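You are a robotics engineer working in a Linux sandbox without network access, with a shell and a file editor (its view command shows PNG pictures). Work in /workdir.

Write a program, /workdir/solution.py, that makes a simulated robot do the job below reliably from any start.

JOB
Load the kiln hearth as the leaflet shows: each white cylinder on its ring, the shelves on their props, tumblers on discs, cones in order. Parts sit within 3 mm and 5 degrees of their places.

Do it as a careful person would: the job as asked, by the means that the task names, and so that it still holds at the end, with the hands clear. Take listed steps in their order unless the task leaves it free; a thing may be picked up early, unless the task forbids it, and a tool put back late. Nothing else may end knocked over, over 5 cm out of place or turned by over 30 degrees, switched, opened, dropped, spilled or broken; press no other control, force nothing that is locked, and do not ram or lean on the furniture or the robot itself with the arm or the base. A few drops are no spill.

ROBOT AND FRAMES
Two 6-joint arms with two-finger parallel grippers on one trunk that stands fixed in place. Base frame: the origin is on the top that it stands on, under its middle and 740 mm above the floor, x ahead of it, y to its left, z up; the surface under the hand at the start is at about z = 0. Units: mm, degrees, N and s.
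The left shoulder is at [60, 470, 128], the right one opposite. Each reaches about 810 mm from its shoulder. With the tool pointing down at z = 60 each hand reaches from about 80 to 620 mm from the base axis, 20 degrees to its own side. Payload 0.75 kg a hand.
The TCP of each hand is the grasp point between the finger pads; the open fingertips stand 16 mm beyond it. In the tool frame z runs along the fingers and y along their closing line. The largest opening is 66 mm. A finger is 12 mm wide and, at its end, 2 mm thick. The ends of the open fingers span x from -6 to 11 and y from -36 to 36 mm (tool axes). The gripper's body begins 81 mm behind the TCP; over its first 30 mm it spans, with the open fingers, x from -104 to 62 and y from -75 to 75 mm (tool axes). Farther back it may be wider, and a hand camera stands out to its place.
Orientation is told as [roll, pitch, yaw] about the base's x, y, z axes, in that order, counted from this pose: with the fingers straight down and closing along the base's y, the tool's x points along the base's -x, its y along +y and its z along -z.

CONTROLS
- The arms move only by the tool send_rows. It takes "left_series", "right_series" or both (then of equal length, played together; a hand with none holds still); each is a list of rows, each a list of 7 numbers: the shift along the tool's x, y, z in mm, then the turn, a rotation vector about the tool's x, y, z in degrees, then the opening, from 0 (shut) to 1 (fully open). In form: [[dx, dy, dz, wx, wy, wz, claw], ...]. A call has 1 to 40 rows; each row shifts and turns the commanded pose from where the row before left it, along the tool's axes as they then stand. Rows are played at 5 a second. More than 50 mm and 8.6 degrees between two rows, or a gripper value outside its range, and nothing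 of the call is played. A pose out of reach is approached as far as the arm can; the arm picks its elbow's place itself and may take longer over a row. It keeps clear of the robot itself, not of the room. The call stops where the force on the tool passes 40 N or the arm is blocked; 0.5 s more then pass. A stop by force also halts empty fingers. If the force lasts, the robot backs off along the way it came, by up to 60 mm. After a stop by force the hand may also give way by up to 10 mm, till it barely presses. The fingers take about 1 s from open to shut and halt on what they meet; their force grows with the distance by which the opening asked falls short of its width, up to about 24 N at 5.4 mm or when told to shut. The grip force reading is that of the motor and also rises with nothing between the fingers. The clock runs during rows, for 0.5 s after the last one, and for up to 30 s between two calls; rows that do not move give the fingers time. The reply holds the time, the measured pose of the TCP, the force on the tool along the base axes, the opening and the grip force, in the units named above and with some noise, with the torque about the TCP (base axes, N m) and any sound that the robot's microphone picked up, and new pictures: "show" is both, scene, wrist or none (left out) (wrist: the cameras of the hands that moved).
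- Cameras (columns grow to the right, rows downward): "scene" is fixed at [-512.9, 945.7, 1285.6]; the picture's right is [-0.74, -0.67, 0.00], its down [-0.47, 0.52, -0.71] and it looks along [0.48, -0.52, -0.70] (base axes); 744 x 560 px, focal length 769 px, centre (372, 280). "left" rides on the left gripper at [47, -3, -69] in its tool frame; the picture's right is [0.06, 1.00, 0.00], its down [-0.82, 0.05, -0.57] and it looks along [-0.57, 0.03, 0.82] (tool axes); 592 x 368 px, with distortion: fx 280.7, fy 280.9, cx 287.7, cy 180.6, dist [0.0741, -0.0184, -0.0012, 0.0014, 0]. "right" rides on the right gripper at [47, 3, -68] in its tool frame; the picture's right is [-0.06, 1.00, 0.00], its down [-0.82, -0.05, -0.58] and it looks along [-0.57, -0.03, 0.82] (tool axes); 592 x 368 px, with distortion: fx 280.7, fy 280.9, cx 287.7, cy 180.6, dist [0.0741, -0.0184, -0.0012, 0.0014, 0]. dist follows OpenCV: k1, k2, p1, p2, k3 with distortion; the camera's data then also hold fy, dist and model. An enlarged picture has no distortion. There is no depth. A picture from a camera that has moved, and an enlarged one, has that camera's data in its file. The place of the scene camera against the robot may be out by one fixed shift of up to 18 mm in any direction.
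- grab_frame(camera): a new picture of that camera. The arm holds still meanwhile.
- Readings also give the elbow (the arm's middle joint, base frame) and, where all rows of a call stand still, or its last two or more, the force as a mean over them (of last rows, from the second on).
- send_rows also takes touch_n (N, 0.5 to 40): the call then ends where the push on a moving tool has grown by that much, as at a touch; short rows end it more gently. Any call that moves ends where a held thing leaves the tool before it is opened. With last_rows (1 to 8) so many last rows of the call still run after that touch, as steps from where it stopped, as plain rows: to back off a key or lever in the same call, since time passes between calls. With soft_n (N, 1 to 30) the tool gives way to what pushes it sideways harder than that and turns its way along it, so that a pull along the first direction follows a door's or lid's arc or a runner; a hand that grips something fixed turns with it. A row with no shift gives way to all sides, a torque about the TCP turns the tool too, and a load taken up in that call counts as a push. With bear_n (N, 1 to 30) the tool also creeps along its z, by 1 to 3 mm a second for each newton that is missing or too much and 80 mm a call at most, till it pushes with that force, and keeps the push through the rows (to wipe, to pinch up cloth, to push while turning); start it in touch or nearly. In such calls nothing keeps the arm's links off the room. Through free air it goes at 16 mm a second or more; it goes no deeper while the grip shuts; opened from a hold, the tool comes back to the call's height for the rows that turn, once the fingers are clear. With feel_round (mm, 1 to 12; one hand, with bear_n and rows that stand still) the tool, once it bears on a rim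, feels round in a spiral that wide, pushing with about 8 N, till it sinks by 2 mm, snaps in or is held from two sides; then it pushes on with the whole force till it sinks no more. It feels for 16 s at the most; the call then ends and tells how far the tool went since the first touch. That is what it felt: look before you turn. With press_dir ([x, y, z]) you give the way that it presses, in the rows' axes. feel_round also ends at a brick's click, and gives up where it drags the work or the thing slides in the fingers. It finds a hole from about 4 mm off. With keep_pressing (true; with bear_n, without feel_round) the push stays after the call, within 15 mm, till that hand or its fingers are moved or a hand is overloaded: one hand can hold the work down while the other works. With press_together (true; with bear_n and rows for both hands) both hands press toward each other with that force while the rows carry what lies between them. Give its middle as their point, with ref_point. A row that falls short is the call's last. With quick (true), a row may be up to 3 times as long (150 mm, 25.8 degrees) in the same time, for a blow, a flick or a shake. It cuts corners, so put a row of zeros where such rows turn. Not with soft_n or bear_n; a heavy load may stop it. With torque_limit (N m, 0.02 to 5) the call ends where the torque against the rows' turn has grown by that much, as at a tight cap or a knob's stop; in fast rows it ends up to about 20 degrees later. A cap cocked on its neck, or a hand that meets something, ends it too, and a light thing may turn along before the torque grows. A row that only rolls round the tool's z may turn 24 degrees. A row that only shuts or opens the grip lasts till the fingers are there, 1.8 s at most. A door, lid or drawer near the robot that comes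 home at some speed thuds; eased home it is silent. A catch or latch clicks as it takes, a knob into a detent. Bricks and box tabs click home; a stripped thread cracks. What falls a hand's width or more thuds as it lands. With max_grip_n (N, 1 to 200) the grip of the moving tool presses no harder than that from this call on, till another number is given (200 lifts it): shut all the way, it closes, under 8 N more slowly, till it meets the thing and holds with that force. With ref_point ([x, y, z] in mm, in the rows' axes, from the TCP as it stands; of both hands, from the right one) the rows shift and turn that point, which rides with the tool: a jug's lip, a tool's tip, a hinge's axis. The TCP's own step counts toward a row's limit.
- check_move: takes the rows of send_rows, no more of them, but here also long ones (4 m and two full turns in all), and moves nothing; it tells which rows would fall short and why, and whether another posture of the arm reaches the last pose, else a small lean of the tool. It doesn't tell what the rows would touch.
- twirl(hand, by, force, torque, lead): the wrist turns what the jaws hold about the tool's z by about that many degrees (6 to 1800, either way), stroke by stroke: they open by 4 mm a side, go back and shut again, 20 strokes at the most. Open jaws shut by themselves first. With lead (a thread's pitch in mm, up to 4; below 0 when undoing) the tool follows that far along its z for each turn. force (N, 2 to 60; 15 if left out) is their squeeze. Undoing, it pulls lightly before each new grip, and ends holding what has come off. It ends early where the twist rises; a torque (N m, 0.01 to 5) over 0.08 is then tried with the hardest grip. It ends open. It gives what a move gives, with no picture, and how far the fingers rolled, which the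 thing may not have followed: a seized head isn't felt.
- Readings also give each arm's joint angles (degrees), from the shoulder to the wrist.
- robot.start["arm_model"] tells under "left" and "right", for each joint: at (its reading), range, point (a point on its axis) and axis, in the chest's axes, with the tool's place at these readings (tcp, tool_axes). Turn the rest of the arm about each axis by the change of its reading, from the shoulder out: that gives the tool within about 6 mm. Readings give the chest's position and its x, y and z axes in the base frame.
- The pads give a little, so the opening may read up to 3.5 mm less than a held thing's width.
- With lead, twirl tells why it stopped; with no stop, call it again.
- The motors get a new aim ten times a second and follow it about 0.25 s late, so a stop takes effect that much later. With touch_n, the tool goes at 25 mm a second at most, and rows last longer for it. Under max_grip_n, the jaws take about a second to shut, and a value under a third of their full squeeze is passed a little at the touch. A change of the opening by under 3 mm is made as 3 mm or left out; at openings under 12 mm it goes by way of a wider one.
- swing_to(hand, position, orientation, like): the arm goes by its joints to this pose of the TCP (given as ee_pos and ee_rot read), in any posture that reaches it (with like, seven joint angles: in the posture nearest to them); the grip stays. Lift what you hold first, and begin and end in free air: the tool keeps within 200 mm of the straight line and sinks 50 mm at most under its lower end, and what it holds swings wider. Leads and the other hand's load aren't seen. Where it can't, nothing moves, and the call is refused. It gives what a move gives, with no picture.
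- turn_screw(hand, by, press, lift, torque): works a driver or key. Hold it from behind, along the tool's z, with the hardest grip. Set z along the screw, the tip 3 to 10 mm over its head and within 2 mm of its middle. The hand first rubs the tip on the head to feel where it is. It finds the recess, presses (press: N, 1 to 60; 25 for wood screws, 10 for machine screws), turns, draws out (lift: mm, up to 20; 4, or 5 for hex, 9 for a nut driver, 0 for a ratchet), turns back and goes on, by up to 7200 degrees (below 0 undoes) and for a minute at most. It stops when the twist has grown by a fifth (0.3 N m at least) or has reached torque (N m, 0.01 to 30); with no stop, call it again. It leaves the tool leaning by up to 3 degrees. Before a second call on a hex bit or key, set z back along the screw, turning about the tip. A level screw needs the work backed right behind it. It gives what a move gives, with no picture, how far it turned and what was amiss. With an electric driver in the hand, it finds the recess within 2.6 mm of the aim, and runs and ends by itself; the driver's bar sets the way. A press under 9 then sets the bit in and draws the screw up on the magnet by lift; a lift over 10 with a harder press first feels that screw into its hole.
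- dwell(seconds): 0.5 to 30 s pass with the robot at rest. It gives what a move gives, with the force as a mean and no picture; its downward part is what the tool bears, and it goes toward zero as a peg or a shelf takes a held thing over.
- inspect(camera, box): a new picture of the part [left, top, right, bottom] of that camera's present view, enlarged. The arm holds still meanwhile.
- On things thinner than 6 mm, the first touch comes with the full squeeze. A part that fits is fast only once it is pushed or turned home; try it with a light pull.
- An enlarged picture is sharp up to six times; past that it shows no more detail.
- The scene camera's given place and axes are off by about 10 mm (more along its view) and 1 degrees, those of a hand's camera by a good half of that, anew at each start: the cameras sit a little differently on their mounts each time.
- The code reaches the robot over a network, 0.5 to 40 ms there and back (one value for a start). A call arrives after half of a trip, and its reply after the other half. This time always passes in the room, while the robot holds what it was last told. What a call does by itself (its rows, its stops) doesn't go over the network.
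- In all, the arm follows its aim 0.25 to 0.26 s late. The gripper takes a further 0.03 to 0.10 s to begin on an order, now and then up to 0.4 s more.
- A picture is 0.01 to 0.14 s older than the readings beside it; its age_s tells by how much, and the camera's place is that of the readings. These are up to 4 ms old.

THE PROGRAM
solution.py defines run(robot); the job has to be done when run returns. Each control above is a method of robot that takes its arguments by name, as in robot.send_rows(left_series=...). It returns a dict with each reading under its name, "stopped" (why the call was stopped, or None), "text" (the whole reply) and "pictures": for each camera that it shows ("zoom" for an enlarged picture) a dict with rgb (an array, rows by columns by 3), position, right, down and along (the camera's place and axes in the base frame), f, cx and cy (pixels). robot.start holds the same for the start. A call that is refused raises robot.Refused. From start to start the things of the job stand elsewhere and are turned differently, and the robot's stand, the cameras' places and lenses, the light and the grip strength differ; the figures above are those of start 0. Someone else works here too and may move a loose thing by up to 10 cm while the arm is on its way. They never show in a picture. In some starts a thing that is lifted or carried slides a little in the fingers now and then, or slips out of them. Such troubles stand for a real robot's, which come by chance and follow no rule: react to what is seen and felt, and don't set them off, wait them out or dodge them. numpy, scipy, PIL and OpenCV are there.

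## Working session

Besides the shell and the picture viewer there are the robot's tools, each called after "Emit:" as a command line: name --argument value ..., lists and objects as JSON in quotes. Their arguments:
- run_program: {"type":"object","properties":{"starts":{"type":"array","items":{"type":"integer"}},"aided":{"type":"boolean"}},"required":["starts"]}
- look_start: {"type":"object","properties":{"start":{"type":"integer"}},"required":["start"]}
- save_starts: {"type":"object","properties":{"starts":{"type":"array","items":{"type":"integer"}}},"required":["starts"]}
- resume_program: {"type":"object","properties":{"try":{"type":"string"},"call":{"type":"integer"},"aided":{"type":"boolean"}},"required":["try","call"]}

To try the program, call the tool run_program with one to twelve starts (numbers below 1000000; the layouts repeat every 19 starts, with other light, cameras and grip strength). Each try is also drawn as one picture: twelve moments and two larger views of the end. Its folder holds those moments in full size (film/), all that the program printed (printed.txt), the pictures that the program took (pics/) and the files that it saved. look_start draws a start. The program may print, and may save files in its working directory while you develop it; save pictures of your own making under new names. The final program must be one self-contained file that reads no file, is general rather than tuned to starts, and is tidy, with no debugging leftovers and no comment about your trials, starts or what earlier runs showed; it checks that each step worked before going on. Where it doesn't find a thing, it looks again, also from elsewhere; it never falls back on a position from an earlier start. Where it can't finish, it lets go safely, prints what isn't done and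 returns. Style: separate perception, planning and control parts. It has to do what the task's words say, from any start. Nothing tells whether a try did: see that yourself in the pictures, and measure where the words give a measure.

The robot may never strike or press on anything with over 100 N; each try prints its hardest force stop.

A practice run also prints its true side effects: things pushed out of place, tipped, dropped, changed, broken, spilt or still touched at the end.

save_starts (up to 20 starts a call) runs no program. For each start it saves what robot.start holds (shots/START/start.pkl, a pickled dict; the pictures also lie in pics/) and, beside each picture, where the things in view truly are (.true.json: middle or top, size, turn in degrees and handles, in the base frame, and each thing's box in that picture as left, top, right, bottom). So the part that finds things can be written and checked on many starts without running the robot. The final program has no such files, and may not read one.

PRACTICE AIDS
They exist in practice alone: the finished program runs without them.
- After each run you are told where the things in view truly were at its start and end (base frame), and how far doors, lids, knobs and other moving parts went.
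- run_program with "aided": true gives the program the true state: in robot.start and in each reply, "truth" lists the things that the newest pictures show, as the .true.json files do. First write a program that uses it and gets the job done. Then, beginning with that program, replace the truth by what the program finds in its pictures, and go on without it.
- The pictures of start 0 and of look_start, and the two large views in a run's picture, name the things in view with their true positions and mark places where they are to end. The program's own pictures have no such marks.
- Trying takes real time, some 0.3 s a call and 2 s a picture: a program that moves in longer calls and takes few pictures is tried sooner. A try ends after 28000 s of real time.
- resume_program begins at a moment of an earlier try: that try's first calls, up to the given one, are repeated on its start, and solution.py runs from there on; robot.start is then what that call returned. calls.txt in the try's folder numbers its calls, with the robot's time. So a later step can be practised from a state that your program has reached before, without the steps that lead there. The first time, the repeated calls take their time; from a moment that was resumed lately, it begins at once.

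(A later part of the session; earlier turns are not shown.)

```bash
cd /workdir; ls; wc -l src/*.py; ls dev; cat dev/drop_stub.py; cat dev/full_stub.py
```

```text
data
data_bak
dev
layouts.txt
pics
resume.txt
runs
shots
solution.py
solution_v032.py
src
src_ctx10
src_ctx11
src_ctx12
src_ctx13
src_ctx6
src_ctx8
src_ctx9
start0
   326 src/a_geometry.py
   160 src/b1_robot.py
   238 src/b2_things.py
   289 src/c_vision.py
   174 src/d1_calibration.py
   320 src/d2_finder.py
   224 src/d3_tracking.py
   137 src/e1_routes.py
   236 src/e2_grasps.py
   215 src/e3_transfers.py
   153 src/f1_arm.py
    60 src/g1_cell.py
   205 src/g2_survey.py
   309 src/g3_handling.py
   109 src/h_job.py
  3155 total
__pycache__
build.py
c1.py
cal.pkl
ck.py
drop_stub.py
ed.py
ev.py
ev.sh
f1.py
f2.py
f3.py
fmv.py
full_stub.py
g1.py
g2.py
g3.py
g4.py
g5.py
g6.py
getviews.py
k1.py
kin.py
lib.py
live.py
m1.py
m2.py
m3.py
m4.py
mont.py
o1.py
p1.py
p2.py
plaq.py
plot.py
q1.py
q2.py
q3.py
q4.py
q5.py
q6.py
q7.py
r1.py
r2.py
r3.py
rec.py
replay.py
s1.py
s2.py
show.py
slips.py
st1.py
sum.py
t.py
t1.py
t2.py
t2_.py
t3.py
t4.py
tile.py
tile2.py
truth.py
v1.py
v2.py
v3.py
v4.py
v5.py
v6.py
v7.py
v8.py
w1.py
w2.py
w3.py
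w4.py
w5.py
w6.py
w7.py
w8.py
w9.py
x_wedge.py
x_wedge2.py
z1.py
z2.py
z3.py
z4.py
z5.py
z6.py
z7.py
z8.py
z9.py
import sys; sys.path.insert(0,'/workdir/dev')
from live import *
def run(robot):
    job=begin(robot); ST.update(cap=3000,fails=40)
    force_drops(0.55,int(os.getcwd().split('start')[-1])+ST['base'])
    try:
        if job.world.table is None: job.prepare()
        job.work()
    except Exception:
        log(traceback.format_exc()); print(traceback.format_exc()[-200:])
    job.withdraw(); dump(job,'end.pkl')
    log('END',len(job.world.loaded),f"t={max(x.reply['time_s'] for x in job.cell.arms):.0f} cpu={time.process_time():.0f} mem={resource.getrusage(0).ru_maxrss//1000}")
    print('loaded',len(job.world.loaded))
import sys; sys.path.insert(0,'/workdir/dev')
from live import *
def run(robot):
    job=begin(robot)
    try:
        if job.world.table is None: job.prepare()
        job.work()
    except Exception:
        log(traceback.format_exc()); print(traceback.format_exc()[-200:])
    job.withdraw(); dump(job,'end.pkl')
    log('END',len(job.world.loaded),f"t={max(x.reply['time_s'] for x in job.cell.arms):.0f} cpu={time.process_time():.0f} mem={resource.getrusage(0).ru_maxrss//1000}")
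    print('loaded',len(job.world.loaded))
```

```bash
cd /workdir; cat src/a_geometry.py src/b1_robot.py src/b2_things.py
```

```text
"""Load the kiln hearth as the leaflet shows.

Sections: geometry, models of the things and of the robot, perception, planning, control, the job.
Lengths are in mm and angles in degrees. A pose is a 4 x 4 matrix; a twist is a shift followed by a
rotation vector, both along the base axes.
"""
import contextlib
import copy
import itertools
from collections import Counter
from dataclasses import dataclass, replace
from functools import cached_property

import cv2
import numpy as np
from scipy.cluster.hierarchy import fcluster, linkage
from scipy.optimize import least_squares
from scipy.spatial import ConvexHull, KDTree
from scipy.spatial.transform import Rotation

# ======================================================================================================
# Geometry
# ======================================================================================================

X, Y, Z = np.eye(3)
NEXT, PREVIOUS = np.array([[1, 2, 0], [2, 0, 1]])


def unit(v):
    v = np.asarray(v, float)
    return v / np.maximum(np.sqrt(dot(v, v)), 1e-12)[..., None]


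def cross(a, b):
    return a.take(NEXT, -1) * b.take(PREVIOUS, -1) - a.take(PREVIOUS, -1) * b.take(NEXT, -1)


def dot(a, b):
    return np.einsum("...i,...i->...", a, b)


def turn(rotation_vector):
    return cv2.Rodrigues(np.radians(np.asarray(rotation_vector, float)))[0]


def turn_vector(matrix):
    return Rotation.from_matrix(matrix).as_rotvec(degrees=True)


def angle_between(a, b):
    return np.degrees(np.arccos(np.clip(dot(unit(a), unit(b)), -1, 1)))


def make_pose(rotation=np.eye(3), position=(0, 0, 0)):
    pose = np.eye(4)
    pose[:3, :3], pose[:3, 3] = rotation, position
    return pose


def flat_pose(x, y, z, yaw=0.0):
    return make_pose(turn(Z * yaw), (x, y, z))


def yaw_of(pose):
    return np.degrees(np.arctan2(pose[1, 0] - pose[0, 1], pose[0, 0] + pose[1, 1]))


def inverse(pose):
    return make_pose(pose[:3, :3].T, -pose[:3, :3].T @ pose[:3, 3])


def transform(pose, points):
    return points @ pose[:3, :3].T + pose[:3, 3]


def transform_each(poses, points):
    return points @ np.swapaxes(poses[:, :3, :3], 1, 2) + poses[:, None, :3, 3]


def shifted(poses, shift):
    poses = poses.copy()
    poses[..., :3, 3] += shift
    return poses


def motion(twist, pivot):
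    """The rigid motion that turns about the pivot and shifts it by the twist."""
    rotation = turn(twist[3:])
    return make_pose(rotation, pivot + twist[:3] - rotation @ pivot)


def twist_between(start, end, pivot=None):
    """The twist about the pivot (the start's origin if none) that takes one pose to the other."""
    pivot = start[:3, 3] if pivot is None else pivot
    change = end @ inverse(start)
    return np.concatenate([transform(change, pivot) - pivot, turn_vector(change[:3, :3])])


def blend(start, end, share):
    return motion(twist_between(start, end) * share, start[:3, 3]) @ start


def straight_line(start, end, spacing=8.0):
    steps = int(np.linalg.norm(twist_between(start, end) * [1, 1, 1, 3, 3, 3]) / spacing) + 1
    return np.array([blend(start, end, share) for share in np.linspace(0, 1, steps + 1)])


def rectangle(size_x, size_y, x=0.0, y=0.0):
    return np.array([[1, -1], [1, 1], [-1, 1], [-1, -1]]) * [size_x / 2, size_y / 2] + [x, y]


def polygon(radius, corners, x=0.0, y=0.0):
    angles = np.arange(corners) * 2 * np.pi / corners
    return np.column_stack([np.cos(angles), np.sin(angles)]) * radius + [x, y]


def at_height(outline, z):
    return np.column_stack([outline, np.full(len(outline), float(z))])


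def along(start, end, spacing):
    count = max(2, int(round(np.linalg.norm(end - start) / spacing)))
    return start + np.outer((np.arange(count) + 0.5) / count, end - start)


class Solid:
    """A convex solid, as its corners and its faces' planes."""

    def __init__(self, corners):
        hull = ConvexHull(corners)
        self.corners = np.asarray(corners, float)[hull.vertices]
        self.planes = np.unique(hull.equations.round(5) + 0.0, axis=0)
        self.triangles = np.asarray(corners, float)[hull.simplices]
        self.centre = (self.corners.min(0) + self.corners.max(0)) / 2
        self.radius = np.linalg.norm(self.corners - self.centre, axis=1).max()

    def distance(self, points):
        return (points @ self.planes[:, :3].T + self.planes[:, 3]).max(-1)

    def blocks(self, points, eye, margin):
        """Which points the solid, grown by the margin, hides from the eye."""
        rays = eye - points
        near = np.linalg.norm(cross(unit(rays), self.centre - points), axis=1) < self.radius + 2 * abs(margin)
        hidden = np.zeros(len(points), bool)
        if near.any():
            outside = points[near] @ self.planes[:, :3].T + self.planes[:, 3] - margin
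            rate = rays[near] @ self.planes[:, :3].T
            crossing = -outside / np.where(np.abs(rate) < 1e-9, 1e-9, rate)
            enter = np.where(rate <= -1e-9, crossing, 0).max(1)
            leave = np.where(rate > -1e-9, crossing, 1).min(1)
            hidden[near] = np.maximum(enter, 0) < np.minimum(leave, 1)
        return hidden

    @cached_property
    def surface(self):
        """Points spread over the surface, closer together on small solids."""
        points, spacing = [], max(3.5, self.radius / 6)
        for a, b, c in self.triangles:
            steps = int(np.ceil(max(map(np.linalg.norm, (b - a, c - a, c - b))) / spacing * 2))
            i, j = np.triu_indices(steps + 1)
            points.append(a + np.outer(i / steps, b - a) + np.outer(1 - j / steps, c - a))
        points = np.vstack(points)
        _, first = np.unique(np.floor(points / spacing), axis=0, return_index=True)
        return np.vstack([self.corners, points[first]])


def block(low, high):
    return Solid(np.array(list(itertools.product(*zip(low, high))), float))


class Shape:
    """A thing's model: convex solids, and samples of the edges that a camera can see on it.

    A sample has a core point, a tangent, the normals of the two faces that meet there, the width by which the
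    edge is chamfered or rounded, a weight, a mark and, where it is known, the direction towards its brighter side.
    """

    LEFT, RIGHT, INSIDE, ROUND = 1, -1, 2, 3

    def __init__(self, spacing=2.5):
        self.spacing = spacing
        self.solids = []
        self.samples = np.zeros((0, 18))

    def add_edge(self, core, tangent, face_a, face_b, radius=0.0, weight=1.0, bright=(0, 0, 0), mark=0):
        columns = [np.broadcast_to(v, core.shape) for v in (core, tangent, face_a, face_b, bright)]
        columns += [np.full((len(core), 1), float(v)) for v in (radius, weight, mark)]
        self.samples = np.vstack([self.samples, np.hstack(columns)])
        return self

    def add_prism(self, bottom, top, chamfers=0.0, weights=(0.5, 1.0, 1.0), mark=0):
        """A solid between two outlines; the chamfers and weights are those of its bottom, side and top edges."""
        self.solids.append(Solid(np.vstack([bottom, top])))
        axis = unit(cross(top[1] - top[0], top[2] - top[1]))
        walls = unit(cross(np.roll(bottom, -1, 0) - bottom, top - bottom))
        for i, wall in enumerate(walls):
            j = (i + 1) % len(walls)
            edges = ((bottom[i], bottom[j], -axis), (bottom[j], top[j], walls[j]), (top[i], top[j], axis))
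            for (start, end, face), radius, weight in zip(edges, np.broadcast_to(chamfers, 3), weights):
                if weight:
                    inward = (wall + face) / (1 + wall @ face)
                    core = along(start, end, self.spacing) - radius * inward
                    self.add_edge(core, unit(end - start), wall, face, radius, weight, mark=mark)
        return self

    def add_box(self, outline, low, high, *edges):
        return self.add_prism(at_height(outline, low), at_height(outline, high), *edges)

    def circle(self, radius, x, y, z):
        outward = at_height(polygon(1, int(2 * np.pi * radius / self.spacing)), 0)
        return outward * radius + [x, y, z], cross(Z, outward), outward

    def add_ring(self, radius, width, x, y, z):
        """A dark ring drawn on a level face."""
        for side in (1, -1):
            core, tangent, outward = self.circle(radius + side * width / 2, x, y, z)
            self.add_edge(core, tangent, Z, Z, bright=side * outward)
        return self

    def add_recess(self, outline, z, weight):
        """The mouth of a recess in a level face."""
        corners = at_height(outline, z)
        for start, end in zip(corners, np.roll(corners, -1, 0)):
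            tangent = unit(end - start)
            self.add_edge(along(start, end, self.spacing), tangent, Z, Z, 0, weight, cross(tangent, Z))
        return self

    @cached_property
    def corners(self):
        return np.vstack([solid.corners for solid in self.solids])

    @cached_property
    def bounds(self):
        """The centre and radius of a ball that holds the shape."""
        centre = (self.corners.min(0) + self.corners.max(0)) / 2
        return centre, np.linalg.norm(self.corners - centre, axis=1).max()

    def thinned(self, count):
        """The same shape with at most so many edge samples."""
        thin = copy.copy(self)
        thin.samples = self.samples[np.unique(np.linspace(0, len(self.samples) - 1, count).astype(int))]
        return thin

    def edges_seen_from(self, eye):
        """The samples as seen from one or many eyes in the shape's frame; those that face away have no weight.

        A chamfer that shows has two edges, which lie by its split on either side of its point.
        """
        core, tangent, face_a, face_b, bright = (self.samples[:, i:i + 3] for i in range(0, 15, 3))
        radius, weight, is_round = self.samples[:, 15:16], self.samples[:, 16], self.samples[:, 17] == self.ROUND
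        sight, middle = unit(eye[..., None, :] - core), unit(face_a + face_b)
        a, b = dot(face_a, sight), dot(face_b, sight)
        crease = (a > 0) & (b > 0)
        split = radius * (face_a - face_b) / 2 * ((dot(middle, sight) > 0) & ~is_round)[..., None]
        bulge = np.where((a > b)[..., None], radius * face_a - split, radius * face_b + split)
        if is_round.any():
            across = unit(cross(np.broadcast_to(tangent, sight.shape), sight))
            outward = across * np.sign(dot(across, middle))[..., None]
            bulge = np.where(is_round[:, None], radius * unit(crease[..., None] * middle + 0.5 * outward), bulge)
        sharpness = np.where(is_round, np.minimum(0.5 / (radius[:, 0] + 1e-6), 1), 1.0)
        showing = np.where(crease, sharpness, np.clip(np.maximum(a, b) / 0.06, 0, 1))
        return core + bulge, tangent, bright, split, weight * showing


class Cylinder(Shape):
    """An upright cylinder about the origin with chamfers; or, if its wall and floor are given, a rounded cup."""

    def __init__(self, radius, height, foot, lip, wall=0.0, floor=0.0):
        super().__init__()
        self.radius, self.bore, self.top = radius, radius - wall, height / 2
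        self.solids = [Solid(np.vstack([at_height(polygon(radius, 20), z) for z in (-self.top, self.top)]))]
        rim = self.ROUND if wall else 0
        core, tangent, outward = self.circle(radius - foot, 0, 0, foot - self.top)
        self.add_edge(core, tangent, outward, -Z, foot, 0.7, mark=rim)
        core, tangent, outward = self.circle(radius - lip, 0, 0, self.top - lip)
        self.add_edge(core, tangent, outward, Z, lip, mark=rim)
        for mark in (self.LEFT, self.RIGHT):
            self.add_edge(along(Z * (foot - self.top), Z * (self.top - lip), self.spacing), Z, Z, Z, mark=mark)
        if wall:
            core, tangent, outward = self.circle(self.bore + lip, 0, 0, self.top - lip)
            self.add_edge(core, tangent, -outward, Z, lip, mark=rim)
            core, tangent, outward = self.circle(self.bore, 0, 0, floor - self.top)
            self.add_edge(core, tangent, -outward, Z, weight=0.7, mark=self.INSIDE)

    def edges_seen_from(self, eye):
        points, *directions, weight = super().edges_seen_from(eye)
        core, mark, eye = self.samples[:, :3], self.samples[:, 17], eye[..., None, :]
        radial = unit(eye * [1, 1, 0])
        cosine = np.minimum(self.radius / np.maximum(dot(radial, eye), 1e-6), 1)[..., None]
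        sides = core + self.radius * (cosine * radial + mark[:, None] * np.sqrt(1 - cosine ** 2) * cross(Z, radial))
        at_mouth = core + (eye - core) * ((self.top - core[:, 2]) / np.maximum(eye[..., 2] - core[:, 2], 1))[..., None]
        through_mouth = np.linalg.norm(at_mouth[..., :2], axis=-1) < self.bore - 0.7
        weight = np.where(mark == self.INSIDE, weight * through_mouth, weight)
        is_side = np.abs(mark) == 1
        slant = np.clip(5 * (dot(radial, eye) - self.radius) / np.linalg.norm(eye, axis=-1), 0, 1)
        return np.where(is_side[:, None], sides, points), *directions, np.where(is_side, slant, weight)


@dataclass(eq=False)
class Body:
    """A shape at a pose."""
    shape: Shape
    pose: np.ndarray

    @property
    def position(self):
        return self.pose[:3, 3]

    @property
    def corners(self):
        return transform(self.pose, self.shape.corners)

    def hides(self, points, eye, margin):
        centre, radius = self.shape.bounds
        centre, middle = transform(self.pose, centre), points.mean(0) if len(points) else eye
        sight = middle - eye
        nearest = eye + sight * np.clip((centre - eye) @ sight / (sight @ sight + 1), 0, 1)
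        if np.linalg.norm(centre - nearest) > radius + np.abs(points - middle).max(initial=0) * 1.8 + 2 * abs(margin):
            return np.zeros(len(points), bool)
        local = inverse(self.pose)
        points, eye = transform(local, points), transform(local, eye)
        return np.any([solid.blocks(points, eye, margin) for solid in self.shape.solids], axis=0)

    def distance(self, points):
        points = transform(inverse(self.pose), points)
        return np.min([solid.distance(points) for solid in self.shape.solids], axis=0)


# ======================================================================================================
# Models: the robot
# ======================================================================================================

SIDES = {"left": 1, "right": -1}
WIDEST = 66.0          # the gripper's largest opening
FINGERTIP = 16.0       # how far the fingertips stand beyond the TCP
PADS = 9.0 * Z         # where the pads usually touch a part, in the tool's frame
WRIST = 200.0          # from the wrist's centre to the TCP
UPPER_ARM, FOREARM, ELBOW_CRANK = np.hypot(60, 300), 300.0, np.degrees(np.arctan2(60, 300))
JOINT_STEPS = np.array([[0, 0, 0], [0, 0, 0], [60, 0, 300], [200, 0, 0], [100, 0, 0], [105, 0, 0]], float)
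JOINT_AXES = (2, 1, 1, 0, 1, 0)
FLANGE = make_pose(turn(Y * 90), X * 95)
USABLE_JOINTS = np.array([[-58, -85, 26, -115, 14, -165], [75.5, 64, 165, 115, 118, 165]], float)
CAMERA_PLACE = np.array([47.0, -2.8, -68.5])   # the left hand's camera in its tool's frame, as drawn
< truncated lines 344-409 >
...e) * [1, 1, 0])
        self.mount = mount @ motion(errors[18:], np.zeros(3))

    def moved(self, shift):
        """The same model with a correction in the base frame."""
        model = copy.copy(self)
        model.base = shift @ self.base
        return model

    def offsets(self, joints):
        frames = link_frames(self.side, joints)
        axes = np.stack([frames[..., i, :3, axis] for i, axis in enumerate(JOINT_AXES)], -2)
        weight = frames[..., 6:, :3, 3] - 110 * frames[..., 6:, :3, 2]
        levers = cross(weight - frames[..., :6, :3, 3], -Z)
        return self.errors[:6] + self.errors[6:12] * dot(axes, levers) * joint_signs(self.side) / 400

    def frames(self, joints):
        return self.base @ link_frames(self.side, joints + self.offsets(joints))

    def tool(self, joints):
        return self.frames(joints)[..., 6, :, :]

    def camera(self, joints):
        return self.tool(joints) @ self.mount

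    def rough_joints(self, tools):
        return solve_joints(self.side, inverse(self.base) @ tools) - self.errors[:6]

    def joints(self, tools):
        true = solve_joints(self.side, inverse(self.base) @ tools)
        return true - self.offsets(true - self.offsets(true))


def solids_shape(*solids):
    shape = Shape()
    shape.solids = list(solids)
    return shape


def finger_section(z, x_from, x_to, inner, outer):
    return [[x, y, z] for x in (x_from, x_to) for y in (inner, outer)]


FINGER = solids_shape(
    Solid(finger_section(16, -3, 6, 0, 2.5) + finger_section(-8, -14, 17, 1, 13)),
    Solid(finger_section(-8, -14, 17, 1, 13) + finger_section(-50, -34, 38, 3, 31)),
    block((-36, -8, -81), (40, 31, -50)))
OTHER_FINGER = solids_shape(*(Solid(solid.corners * [1, -1, 1]) for solid in FINGER.solids))
PALM = solids_shape(block((-42, -76, -112), (42, 76, -80)), block((38, -16, -92), (66, 16, -60)),
                    block((-106, -26, -158), (-40, 26, -100)), block((-45, -32, -170), (30, 32, -110)))
LINKS = {1: solids_shape(block((-24, -36, 110), (24, 36, 325)), block((0, -48, 272), (88, 48, 328))),
         2: solids_shape(block((-25, -48, -24), (70, 48, 24)), block((70, -24, -20), (205, 24, 20))),
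         3: solids_shape(block((-5, -40, -26), (125, 40, 26))),
         4: solids_shape(block((-20, -36, -30), (75, 36, 62)))}
PEDESTAL = solids_shape(Solid(np.vstack([at_height(polygon(112, 16), z) for z in (0, 22)])),
                        Solid(np.vstack([at_height(polygon(78, 16), z) for z in (0, 82)])),
                        Solid(np.vstack([at_height(polygon(60, 12), z) for z in (0, 170)])),
                        block((-200, -55, 0), (0, 55, 72)))
MAST = solids_shape(Solid(np.vstack([at_height(polygon(48, 16), z) for z in (0, 40)])),
                    Solid(np.vstack([at_height(polygon(38, 12), z) for z in (0, 110)])),
                    Solid(np.vstack([at_height(polygon(26, 8), 80), at_height(polygon(26, 8, -160), 520)])),
                    block((-190, -70, 500), (-40, 70, 780)))
STAND = [Body(PEDESTAL, make_pose(position=shoulder(side) * [1, 1, 0])) for side in SIDES.values()]
STAND.append(Body(MAST, np.eye(4)))
GUARD = solids_shape(*(Solid(np.vstack([at_height(polygon(radius, 16), z) for z in (0, top)]))
                       for radius, top in ((112, 80), (92, 200))))
GUARDS = [Body(GUARD, body.pose) for body in STAND[:2]]   # the arms refuse to take a hand nearer to a shoulder


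def finger_bodies(tool, opening):
    return [Body(FINGER, tool @ make_pose(position=Y * opening / 2)),
            Body(OTHER_FINGER, tool @ make_pose(position=-Y * opening / 2))]


def arm_bodies(frames, opening):
    """An arm's links, palm and fingers."""
    links = [Body(shape, frames[..., index, :, :]) for index, shape in LINKS.items()]
    return [*links, Body(PALM, frames[..., 6, :, :]), *finger_bodies(frames[..., 6, :, :], opening)]


# ======================================================================================================
# Models: the things of the job, and the leaflet's plan
# ======================================================================================================

HEARTH_TOP, POCKET_DEPTH = 46.0, 5.0
RINGS = {"wide": (31, 43, 0), "narrow": (21, -43, 40), "medium": (26, -43, -34)}
POCKETS = [(x, y) for x in (43, -43) for y in (94, -94)]
BOARD_SIZE, BOARD_TOP, SLAT_TOP = (290, 260), 9.0, 17.0
SOCKETS, SOCKET_DEPTH, SOCKET_PLAY = (34, 0, -34), 9.0, 0.6
CONE_RADII = (10.4, 3.95)
TOLERANCE = np.array([3.0, 5.0])   # mm and degrees


def hearth_shape():
    """The hearth; its x points to the rear, its origin lies on the table under the plate's middle."""
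    shape = Shape(3.0).add_box(rectangle(176, 250), 26, HEARTH_TOP, 0, (0, 1, 1))
    for radius, x, y in RINGS.values():
        shape.add_ring(radius, 1.8, x, y, HEARTH_TOP)
    for x, y in POCKETS:
        shape.add_recess(rectangle(58.5, 30.4, x, y), HEARTH_TOP, 0.5)
    shape.solids += [block((-90, -127, 0), (90, 127, 26)), block((-120, -50, 5), (-90, 50, 22))]
    return shape


def plaque_shape():
    shape = Shape(2.0).add_box(rectangle(29.7, 99.7), -7, 7)
    for y in SOCKETS:
        shape.add_recess(polygon(12.0, 3, 0, y), 6, 1.0)   # the lower edge of its bevel
    return shape


def tile_shape():
    shape = Shape(2.0).add_box(rectangle(33.8, 35.9), -35, -28.2, 1.2, (0.3, 0.3, 1), Shape.ROUND)
    shape.add_box(rectangle(7.1, 35.9), -28.2, -11, 1.2, (0, 0.3, 0), Shape.ROUND)
    return shape.add_box(rectangle(7.2, 35.9), -11, 19, 1.2, (0.7, 1, 1), Shape.ROUND)


def shelf_shape():
    shape = Shape(4.0).add_box(rectangle(58, 226), -5, 5, (1, 0, 1))
    shape.samples[np.abs(shape.samples[:, 3]) > 0.5, 16] *= 3   # the short edges alone fix it lengthwise
    return shape


def cone_shape():
    base, top = (at_height(polygon(radius, 3), z) for radius, z in zip(CONE_RADII, (-30, 30)))
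    return Shape(2.0).add_prism(base, top, 0, (0.7, 1, 2.5))


def board_shape(with_rack):
    shape = Shape(5.0).add_box(rectangle(*BOARD_SIZE), 0, BOARD_TOP, 0, (0.3, 0, 1))
    if with_rack:
        shape.add_box(rectangle(34, 124, -116, -60), BOARD_TOP, 17, 0, (0.3, 0, 1))
    else:
        for y in (80, -80):
            shape.add_box(rectangle(160, 12, 58, y), BOARD_TOP, SLAT_TOP, 0, (0, 0, 0.3))
    return shape


def leaflet_shape():
    """The leaflet on its stand; the origin is the middle of its lower edge."""
    side = np.array([[0, 0, 0], [188, 0, 0], [166, 0, 252]], float)
    shape = solids_shape(Solid(np.vstack([side + Y * 210, side - Y * 210])))
    corners = [side[0] + Y * 210, side[0] - Y * 210, side[2] - Y * 210, side[2] + Y * 210]
    face = unit(cross(corners[1] - corners[0], corners[2] - corners[1]))
    for start, end in zip(corners, corners[1:] + corners[:1]):
        tangent = unit(end - start)
        shape.add_edge(along(start, end, 6.0), tangent, face, face, bright=cross(face, tangent))
    return shape


HEARTH = hearth_shape()
BOARDS = {1: board_shape(False), -1: board_shape(True)}
LEAFLET = leaflet_shape()
TABLETOP = Shape(8.0).add_box(rectangle(800, 1400), -30, 0, 0, (0, 0, 1))
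WALLS = solids_shape(block((400, -900, 0), (600, 900, 1200)), block((-600, -900, 0), (600, -700, 1200)))
GROUND = Body(solids_shape(block((-2000, -2000, -100), (2000, 2000, 0))), np.eye(4))


@dataclass(eq=False)
class Kind:
    """A kind of part, in the frame in which it is loaded: z up, x to the hearth's rear."""
    name: str
    shape: Shape
    tint: tuple            # log(red / green) and log(blue / green), less those of the grey table
    turns: int             # it looks the same after 1 / turns of a turn about its z; 0 for a round part
    rests: tuple = (-Z,)   # the directions that can point down when it lies at rest, the usual one first
    flips: bool = False    # it looks the same upside down
    mottle: float = 0.0    # how far its tint varies from spot to spot

    @property
    def vivid(self):
        """Whether its colour sets it apart from the table and the boards."""
        return np.linalg.norm(self.tint) > 0.4

    @cached_property
    def symmetries(self):
        count = self.turns or 24
        spins = [make_pose(turn(Z * 360 * i / count)) for i in range(count)]
        return np.array(spins + [spin @ make_pose(turn(X * 180)) for spin in spins if self.flips])

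    @cached_property
    def mass_centre(self):
        corners = self.shape.corners
        grid = np.array(list(itertools.product(*np.linspace(corners.min(0), corners.max(0), 24).T)))
        return Z * grid[Body(self.shape, np.eye(4)).distance(grid) < 0.01, 2].mean()

    @cached_property
    def grain(self):
        """How near to its pose a guess has to come for the fit to find it."""
        return 1.3 * self.shape.bounds[1] ** 0.5

    @cached_property
    def tumbles(self):
        """Turns about its centre of mass that, between them, come near to every way in which it can look."""
        rotations, half = Rotation.random(60000, 0).as_matrix(), np.ptp(self.shape.corners, axis=0) / 2
        tree, covered, poses = KDTree((rotations * half).reshape(-1, 9)), np.zeros(len(rotations), bool), []
        for index, rotation in enumerate(rotations):
            if not covered[index]:
                alike = (rotation @ self.symmetries[:, :3, :3] * half).reshape(-1, 9)
                covered[list(itertools.chain(*tree.query_ball_point(alike, self.grain)))] = True
                poses.append(make_pose(rotation, -rotation @ self.mass_centre))
        return np.array(poses)

    def resting(self, down, x, y, level, yaw):
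        """The pose in which it lies on a level with the given direction down."""
        axis = cross(down, -Z) if abs(down[2]) < 0.999 else X
        rotation = turn(Z * yaw) @ turn(unit(axis) * angle_between(down, -Z))
        return make_pose(rotation, (x, y, level + (self.shape.corners @ down).max()))

    def yaws(self, down, step):
        """The yaws at which it looks different, when it lies with the given direction down."""
        same = sum(angle_between(symmetry[:3, :3] @ down, down) < 1 for symmetry in self.symmetries)
        return np.linspace(0, 360 / same, 1 if same > 6 else int(np.ceil(360 / same / step)), endpoint=False)


def leaning(towards, angle):
    """The direction that points down in a part that leans by the angle."""
    return np.sin(np.radians(angle)) * towards - np.cos(np.radians(angle)) * Z


def cup(name, diameter, height, tint):
    return Kind(name, Cylinder(diameter / 2, height, 2.0, 1.8, 3.4, 7.0), tint, 0, (-Z, X, leaning(X, 15), Z))


def cone(name, tint):
    return Kind(name, cone_shape(), tint, 3, (-Z, unit([-60, 0, 3.22]), leaning(-X, 25), leaning(-X, 55)))


WHITE = (0.04, -0.02)
WIDE = cup("wide cylinder", 56, 48, WHITE)
MEDIUM = cup("medium cylinder", 46, 54, WHITE)
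NARROW = cup("narrow cylinder", 36, 60, WHITE)
GREEN = cup("green tumbler", 42, 52, (-0.21, -0.15))
BLUE = cup("blue tumbler", 42, 52, (-0.24, 0.34))
PROP = Kind("prop", Shape().add_box(rectangle(54, 26), -37.5, 37.5, (1, 0, 1)), (0.21, -0.31), 2,
            (-Z, Y, leaning(Y, 22), leaning(X, 16), X), True)
SHELF = Kind("shelf", shelf_shape(), (0.04, -0.15), 2, (-Z, Z), True, 0.08)
DISC = Kind("disc", Cylinder(25.96, 8, 1.0, 1.0), (0.52, -0.31), 0, (-Z, Z, leaning(X, 15), leaning(X, 40)), True)
PLAQUE = Kind("plaque", plaque_shape(), (0.01, 0.02), 1, (-Z, X, -X, leaning(X, 18), leaning(-X, 18), Z))
TILE = Kind("tile", tile_shape(), (0.47, -0.18), 2, (-Z, unit([47.2, 0, 13.3]), leaning(Y, 15), leaning(X, 15), Y))
YELLOW = cone("yellow cone", (0.12, -0.76))
PINK = cone("pink cone", (0.43, 0.11))
PURPLE = cone("purple cone", (0.22, 0.47))
CONES = [YELLOW, PINK, PURPLE]
KINDS = [WIDE, MEDIUM, NARROW, GREEN, BLUE, PROP, SHELF, DISC, PLAQUE, TILE, *CONES]
COUNTS = {kind: {PROP: 4, SHELF: 2, DISC: 2}.get(kind, 1) for kind in KINDS}


@dataclass(eq=False)
class Part(Body):
    """A body of a kind."""
    kind: Kind = None


def part(kind, pose):
    return Part(kind.shape, pose, kind)


def twins(thing, others):
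    """A cone's mirror images in its faces share many edges with it; these are the ones that would rest better."""
    def oddness(pose):
        downs = -(pose @ thing.kind.symmetries)[:, 2, :3]
        lean = min(angle_between(downs, rest).min() for rest in thing.kind.rests[:2])
        sunk = -min(body.distance(transform(pose, thing.shape.corners)).min() for body in supports)
        return lean + 3 * max(sunk - 1, 0)

    if thing.kind not in CONES:
        return []
    supports = [GROUND, *(body for body in others if body.shape in (HEARTH, SHELF.shape, *BOARDS.values()))]
    foot, top = (np.array([-radius / 2, 0, z]) for radius, z in zip(CONE_RADII, (-30, 30)))
    images = thing.pose @ thing.kind.symmetries @ motion(np.append(np.zeros(3), 180 * unit(top - foot)), foot)
    return [part(thing.kind, pose) for pose in images if oddness(pose) < oddness(thing.pose) - 2]


@dataclass(eq=False)
class Slot:
    """A place in the leaflet: its pose in the hearth's frame, and the places that it rests on."""
    name: str
    kind: Kind
    pose: np.ndarray
    bases: tuple = ()
    depth: float = 0.0   # of the recess that it goes into

    @property
    def level(self):
        return transform(self.pose, self.kind.shape.corners)[:, 2].min()


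def leaflet_plan():
    """The places in the order of the leaflet's steps."""
    def slot(name, kind, x, y, level, bases=(), depth=0.0):
        return Slot(name, kind, kind.resting(-Z, x, y, level - depth, 0), tuple(bases), depth)

    def top(base):
        return transform(base.pose, base.kind.shape.corners)[:, 2].max()

    rows, sides = {"rear": 43, "front": -43}, {"left": 1, "right": -1}
    cups = [slot(kind.name, kind, *RINGS[ring][1:], HEARTH_TOP)
            for ring, kind in (("narrow", NARROW), ("wide", WIDE), ("medium", MEDIUM))]
    props = {(row, side): slot(f"{row} {side} prop", PROP, x, 94 * sides[side], HEARTH_TOP, (), POCKET_DEPTH)
             for side in ("right", "left") for row, x in rows.items()}
    rear, front = (slot(f"{row} shelf", SHELF, x, 0, top(props[row, "left"]), [props[row, side] for side in sides])
                   for row, x in rows.items())
    discs = [slot(f"{side} disc", DISC, 43, 55 * sign, top(rear), [rear]) for side, sign in sides.items()]
    tumblers = [slot(kind.name, kind, *disc.pose[:2, 3], top(disc), [disc]) for kind, disc in zip((GREEN, BLUE), discs)]
    plaque = slot("plaque", PLAQUE, -43, 40, top(front), [front])
    tile = slot("tile", TILE, -43, -65, top(front), [front])
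    cones = [slot(kind.name, kind, -43, 40 + y, top(plaque), [plaque], SOCKET_DEPTH)
             for kind, y in zip(CONES, SOCKETS)]
    return [*cups, *props.values(), rear, front, *discs, *tumblers, plaque, tile, *cones]


PLAN = leaflet_plan()
LEVELS = {kind: np.array([0, BOARD_TOP, SLAT_TOP, *(slot.level for slot in PLAN if slot.kind in (kind, WIDE, DISC))])
          for kind in KINDS}
LEVELS[SHELF] = LEVELS[SHELF][LEVELS[SHELF] != BOARD_TOP]   # on a board, the shelves lie on its slats
```

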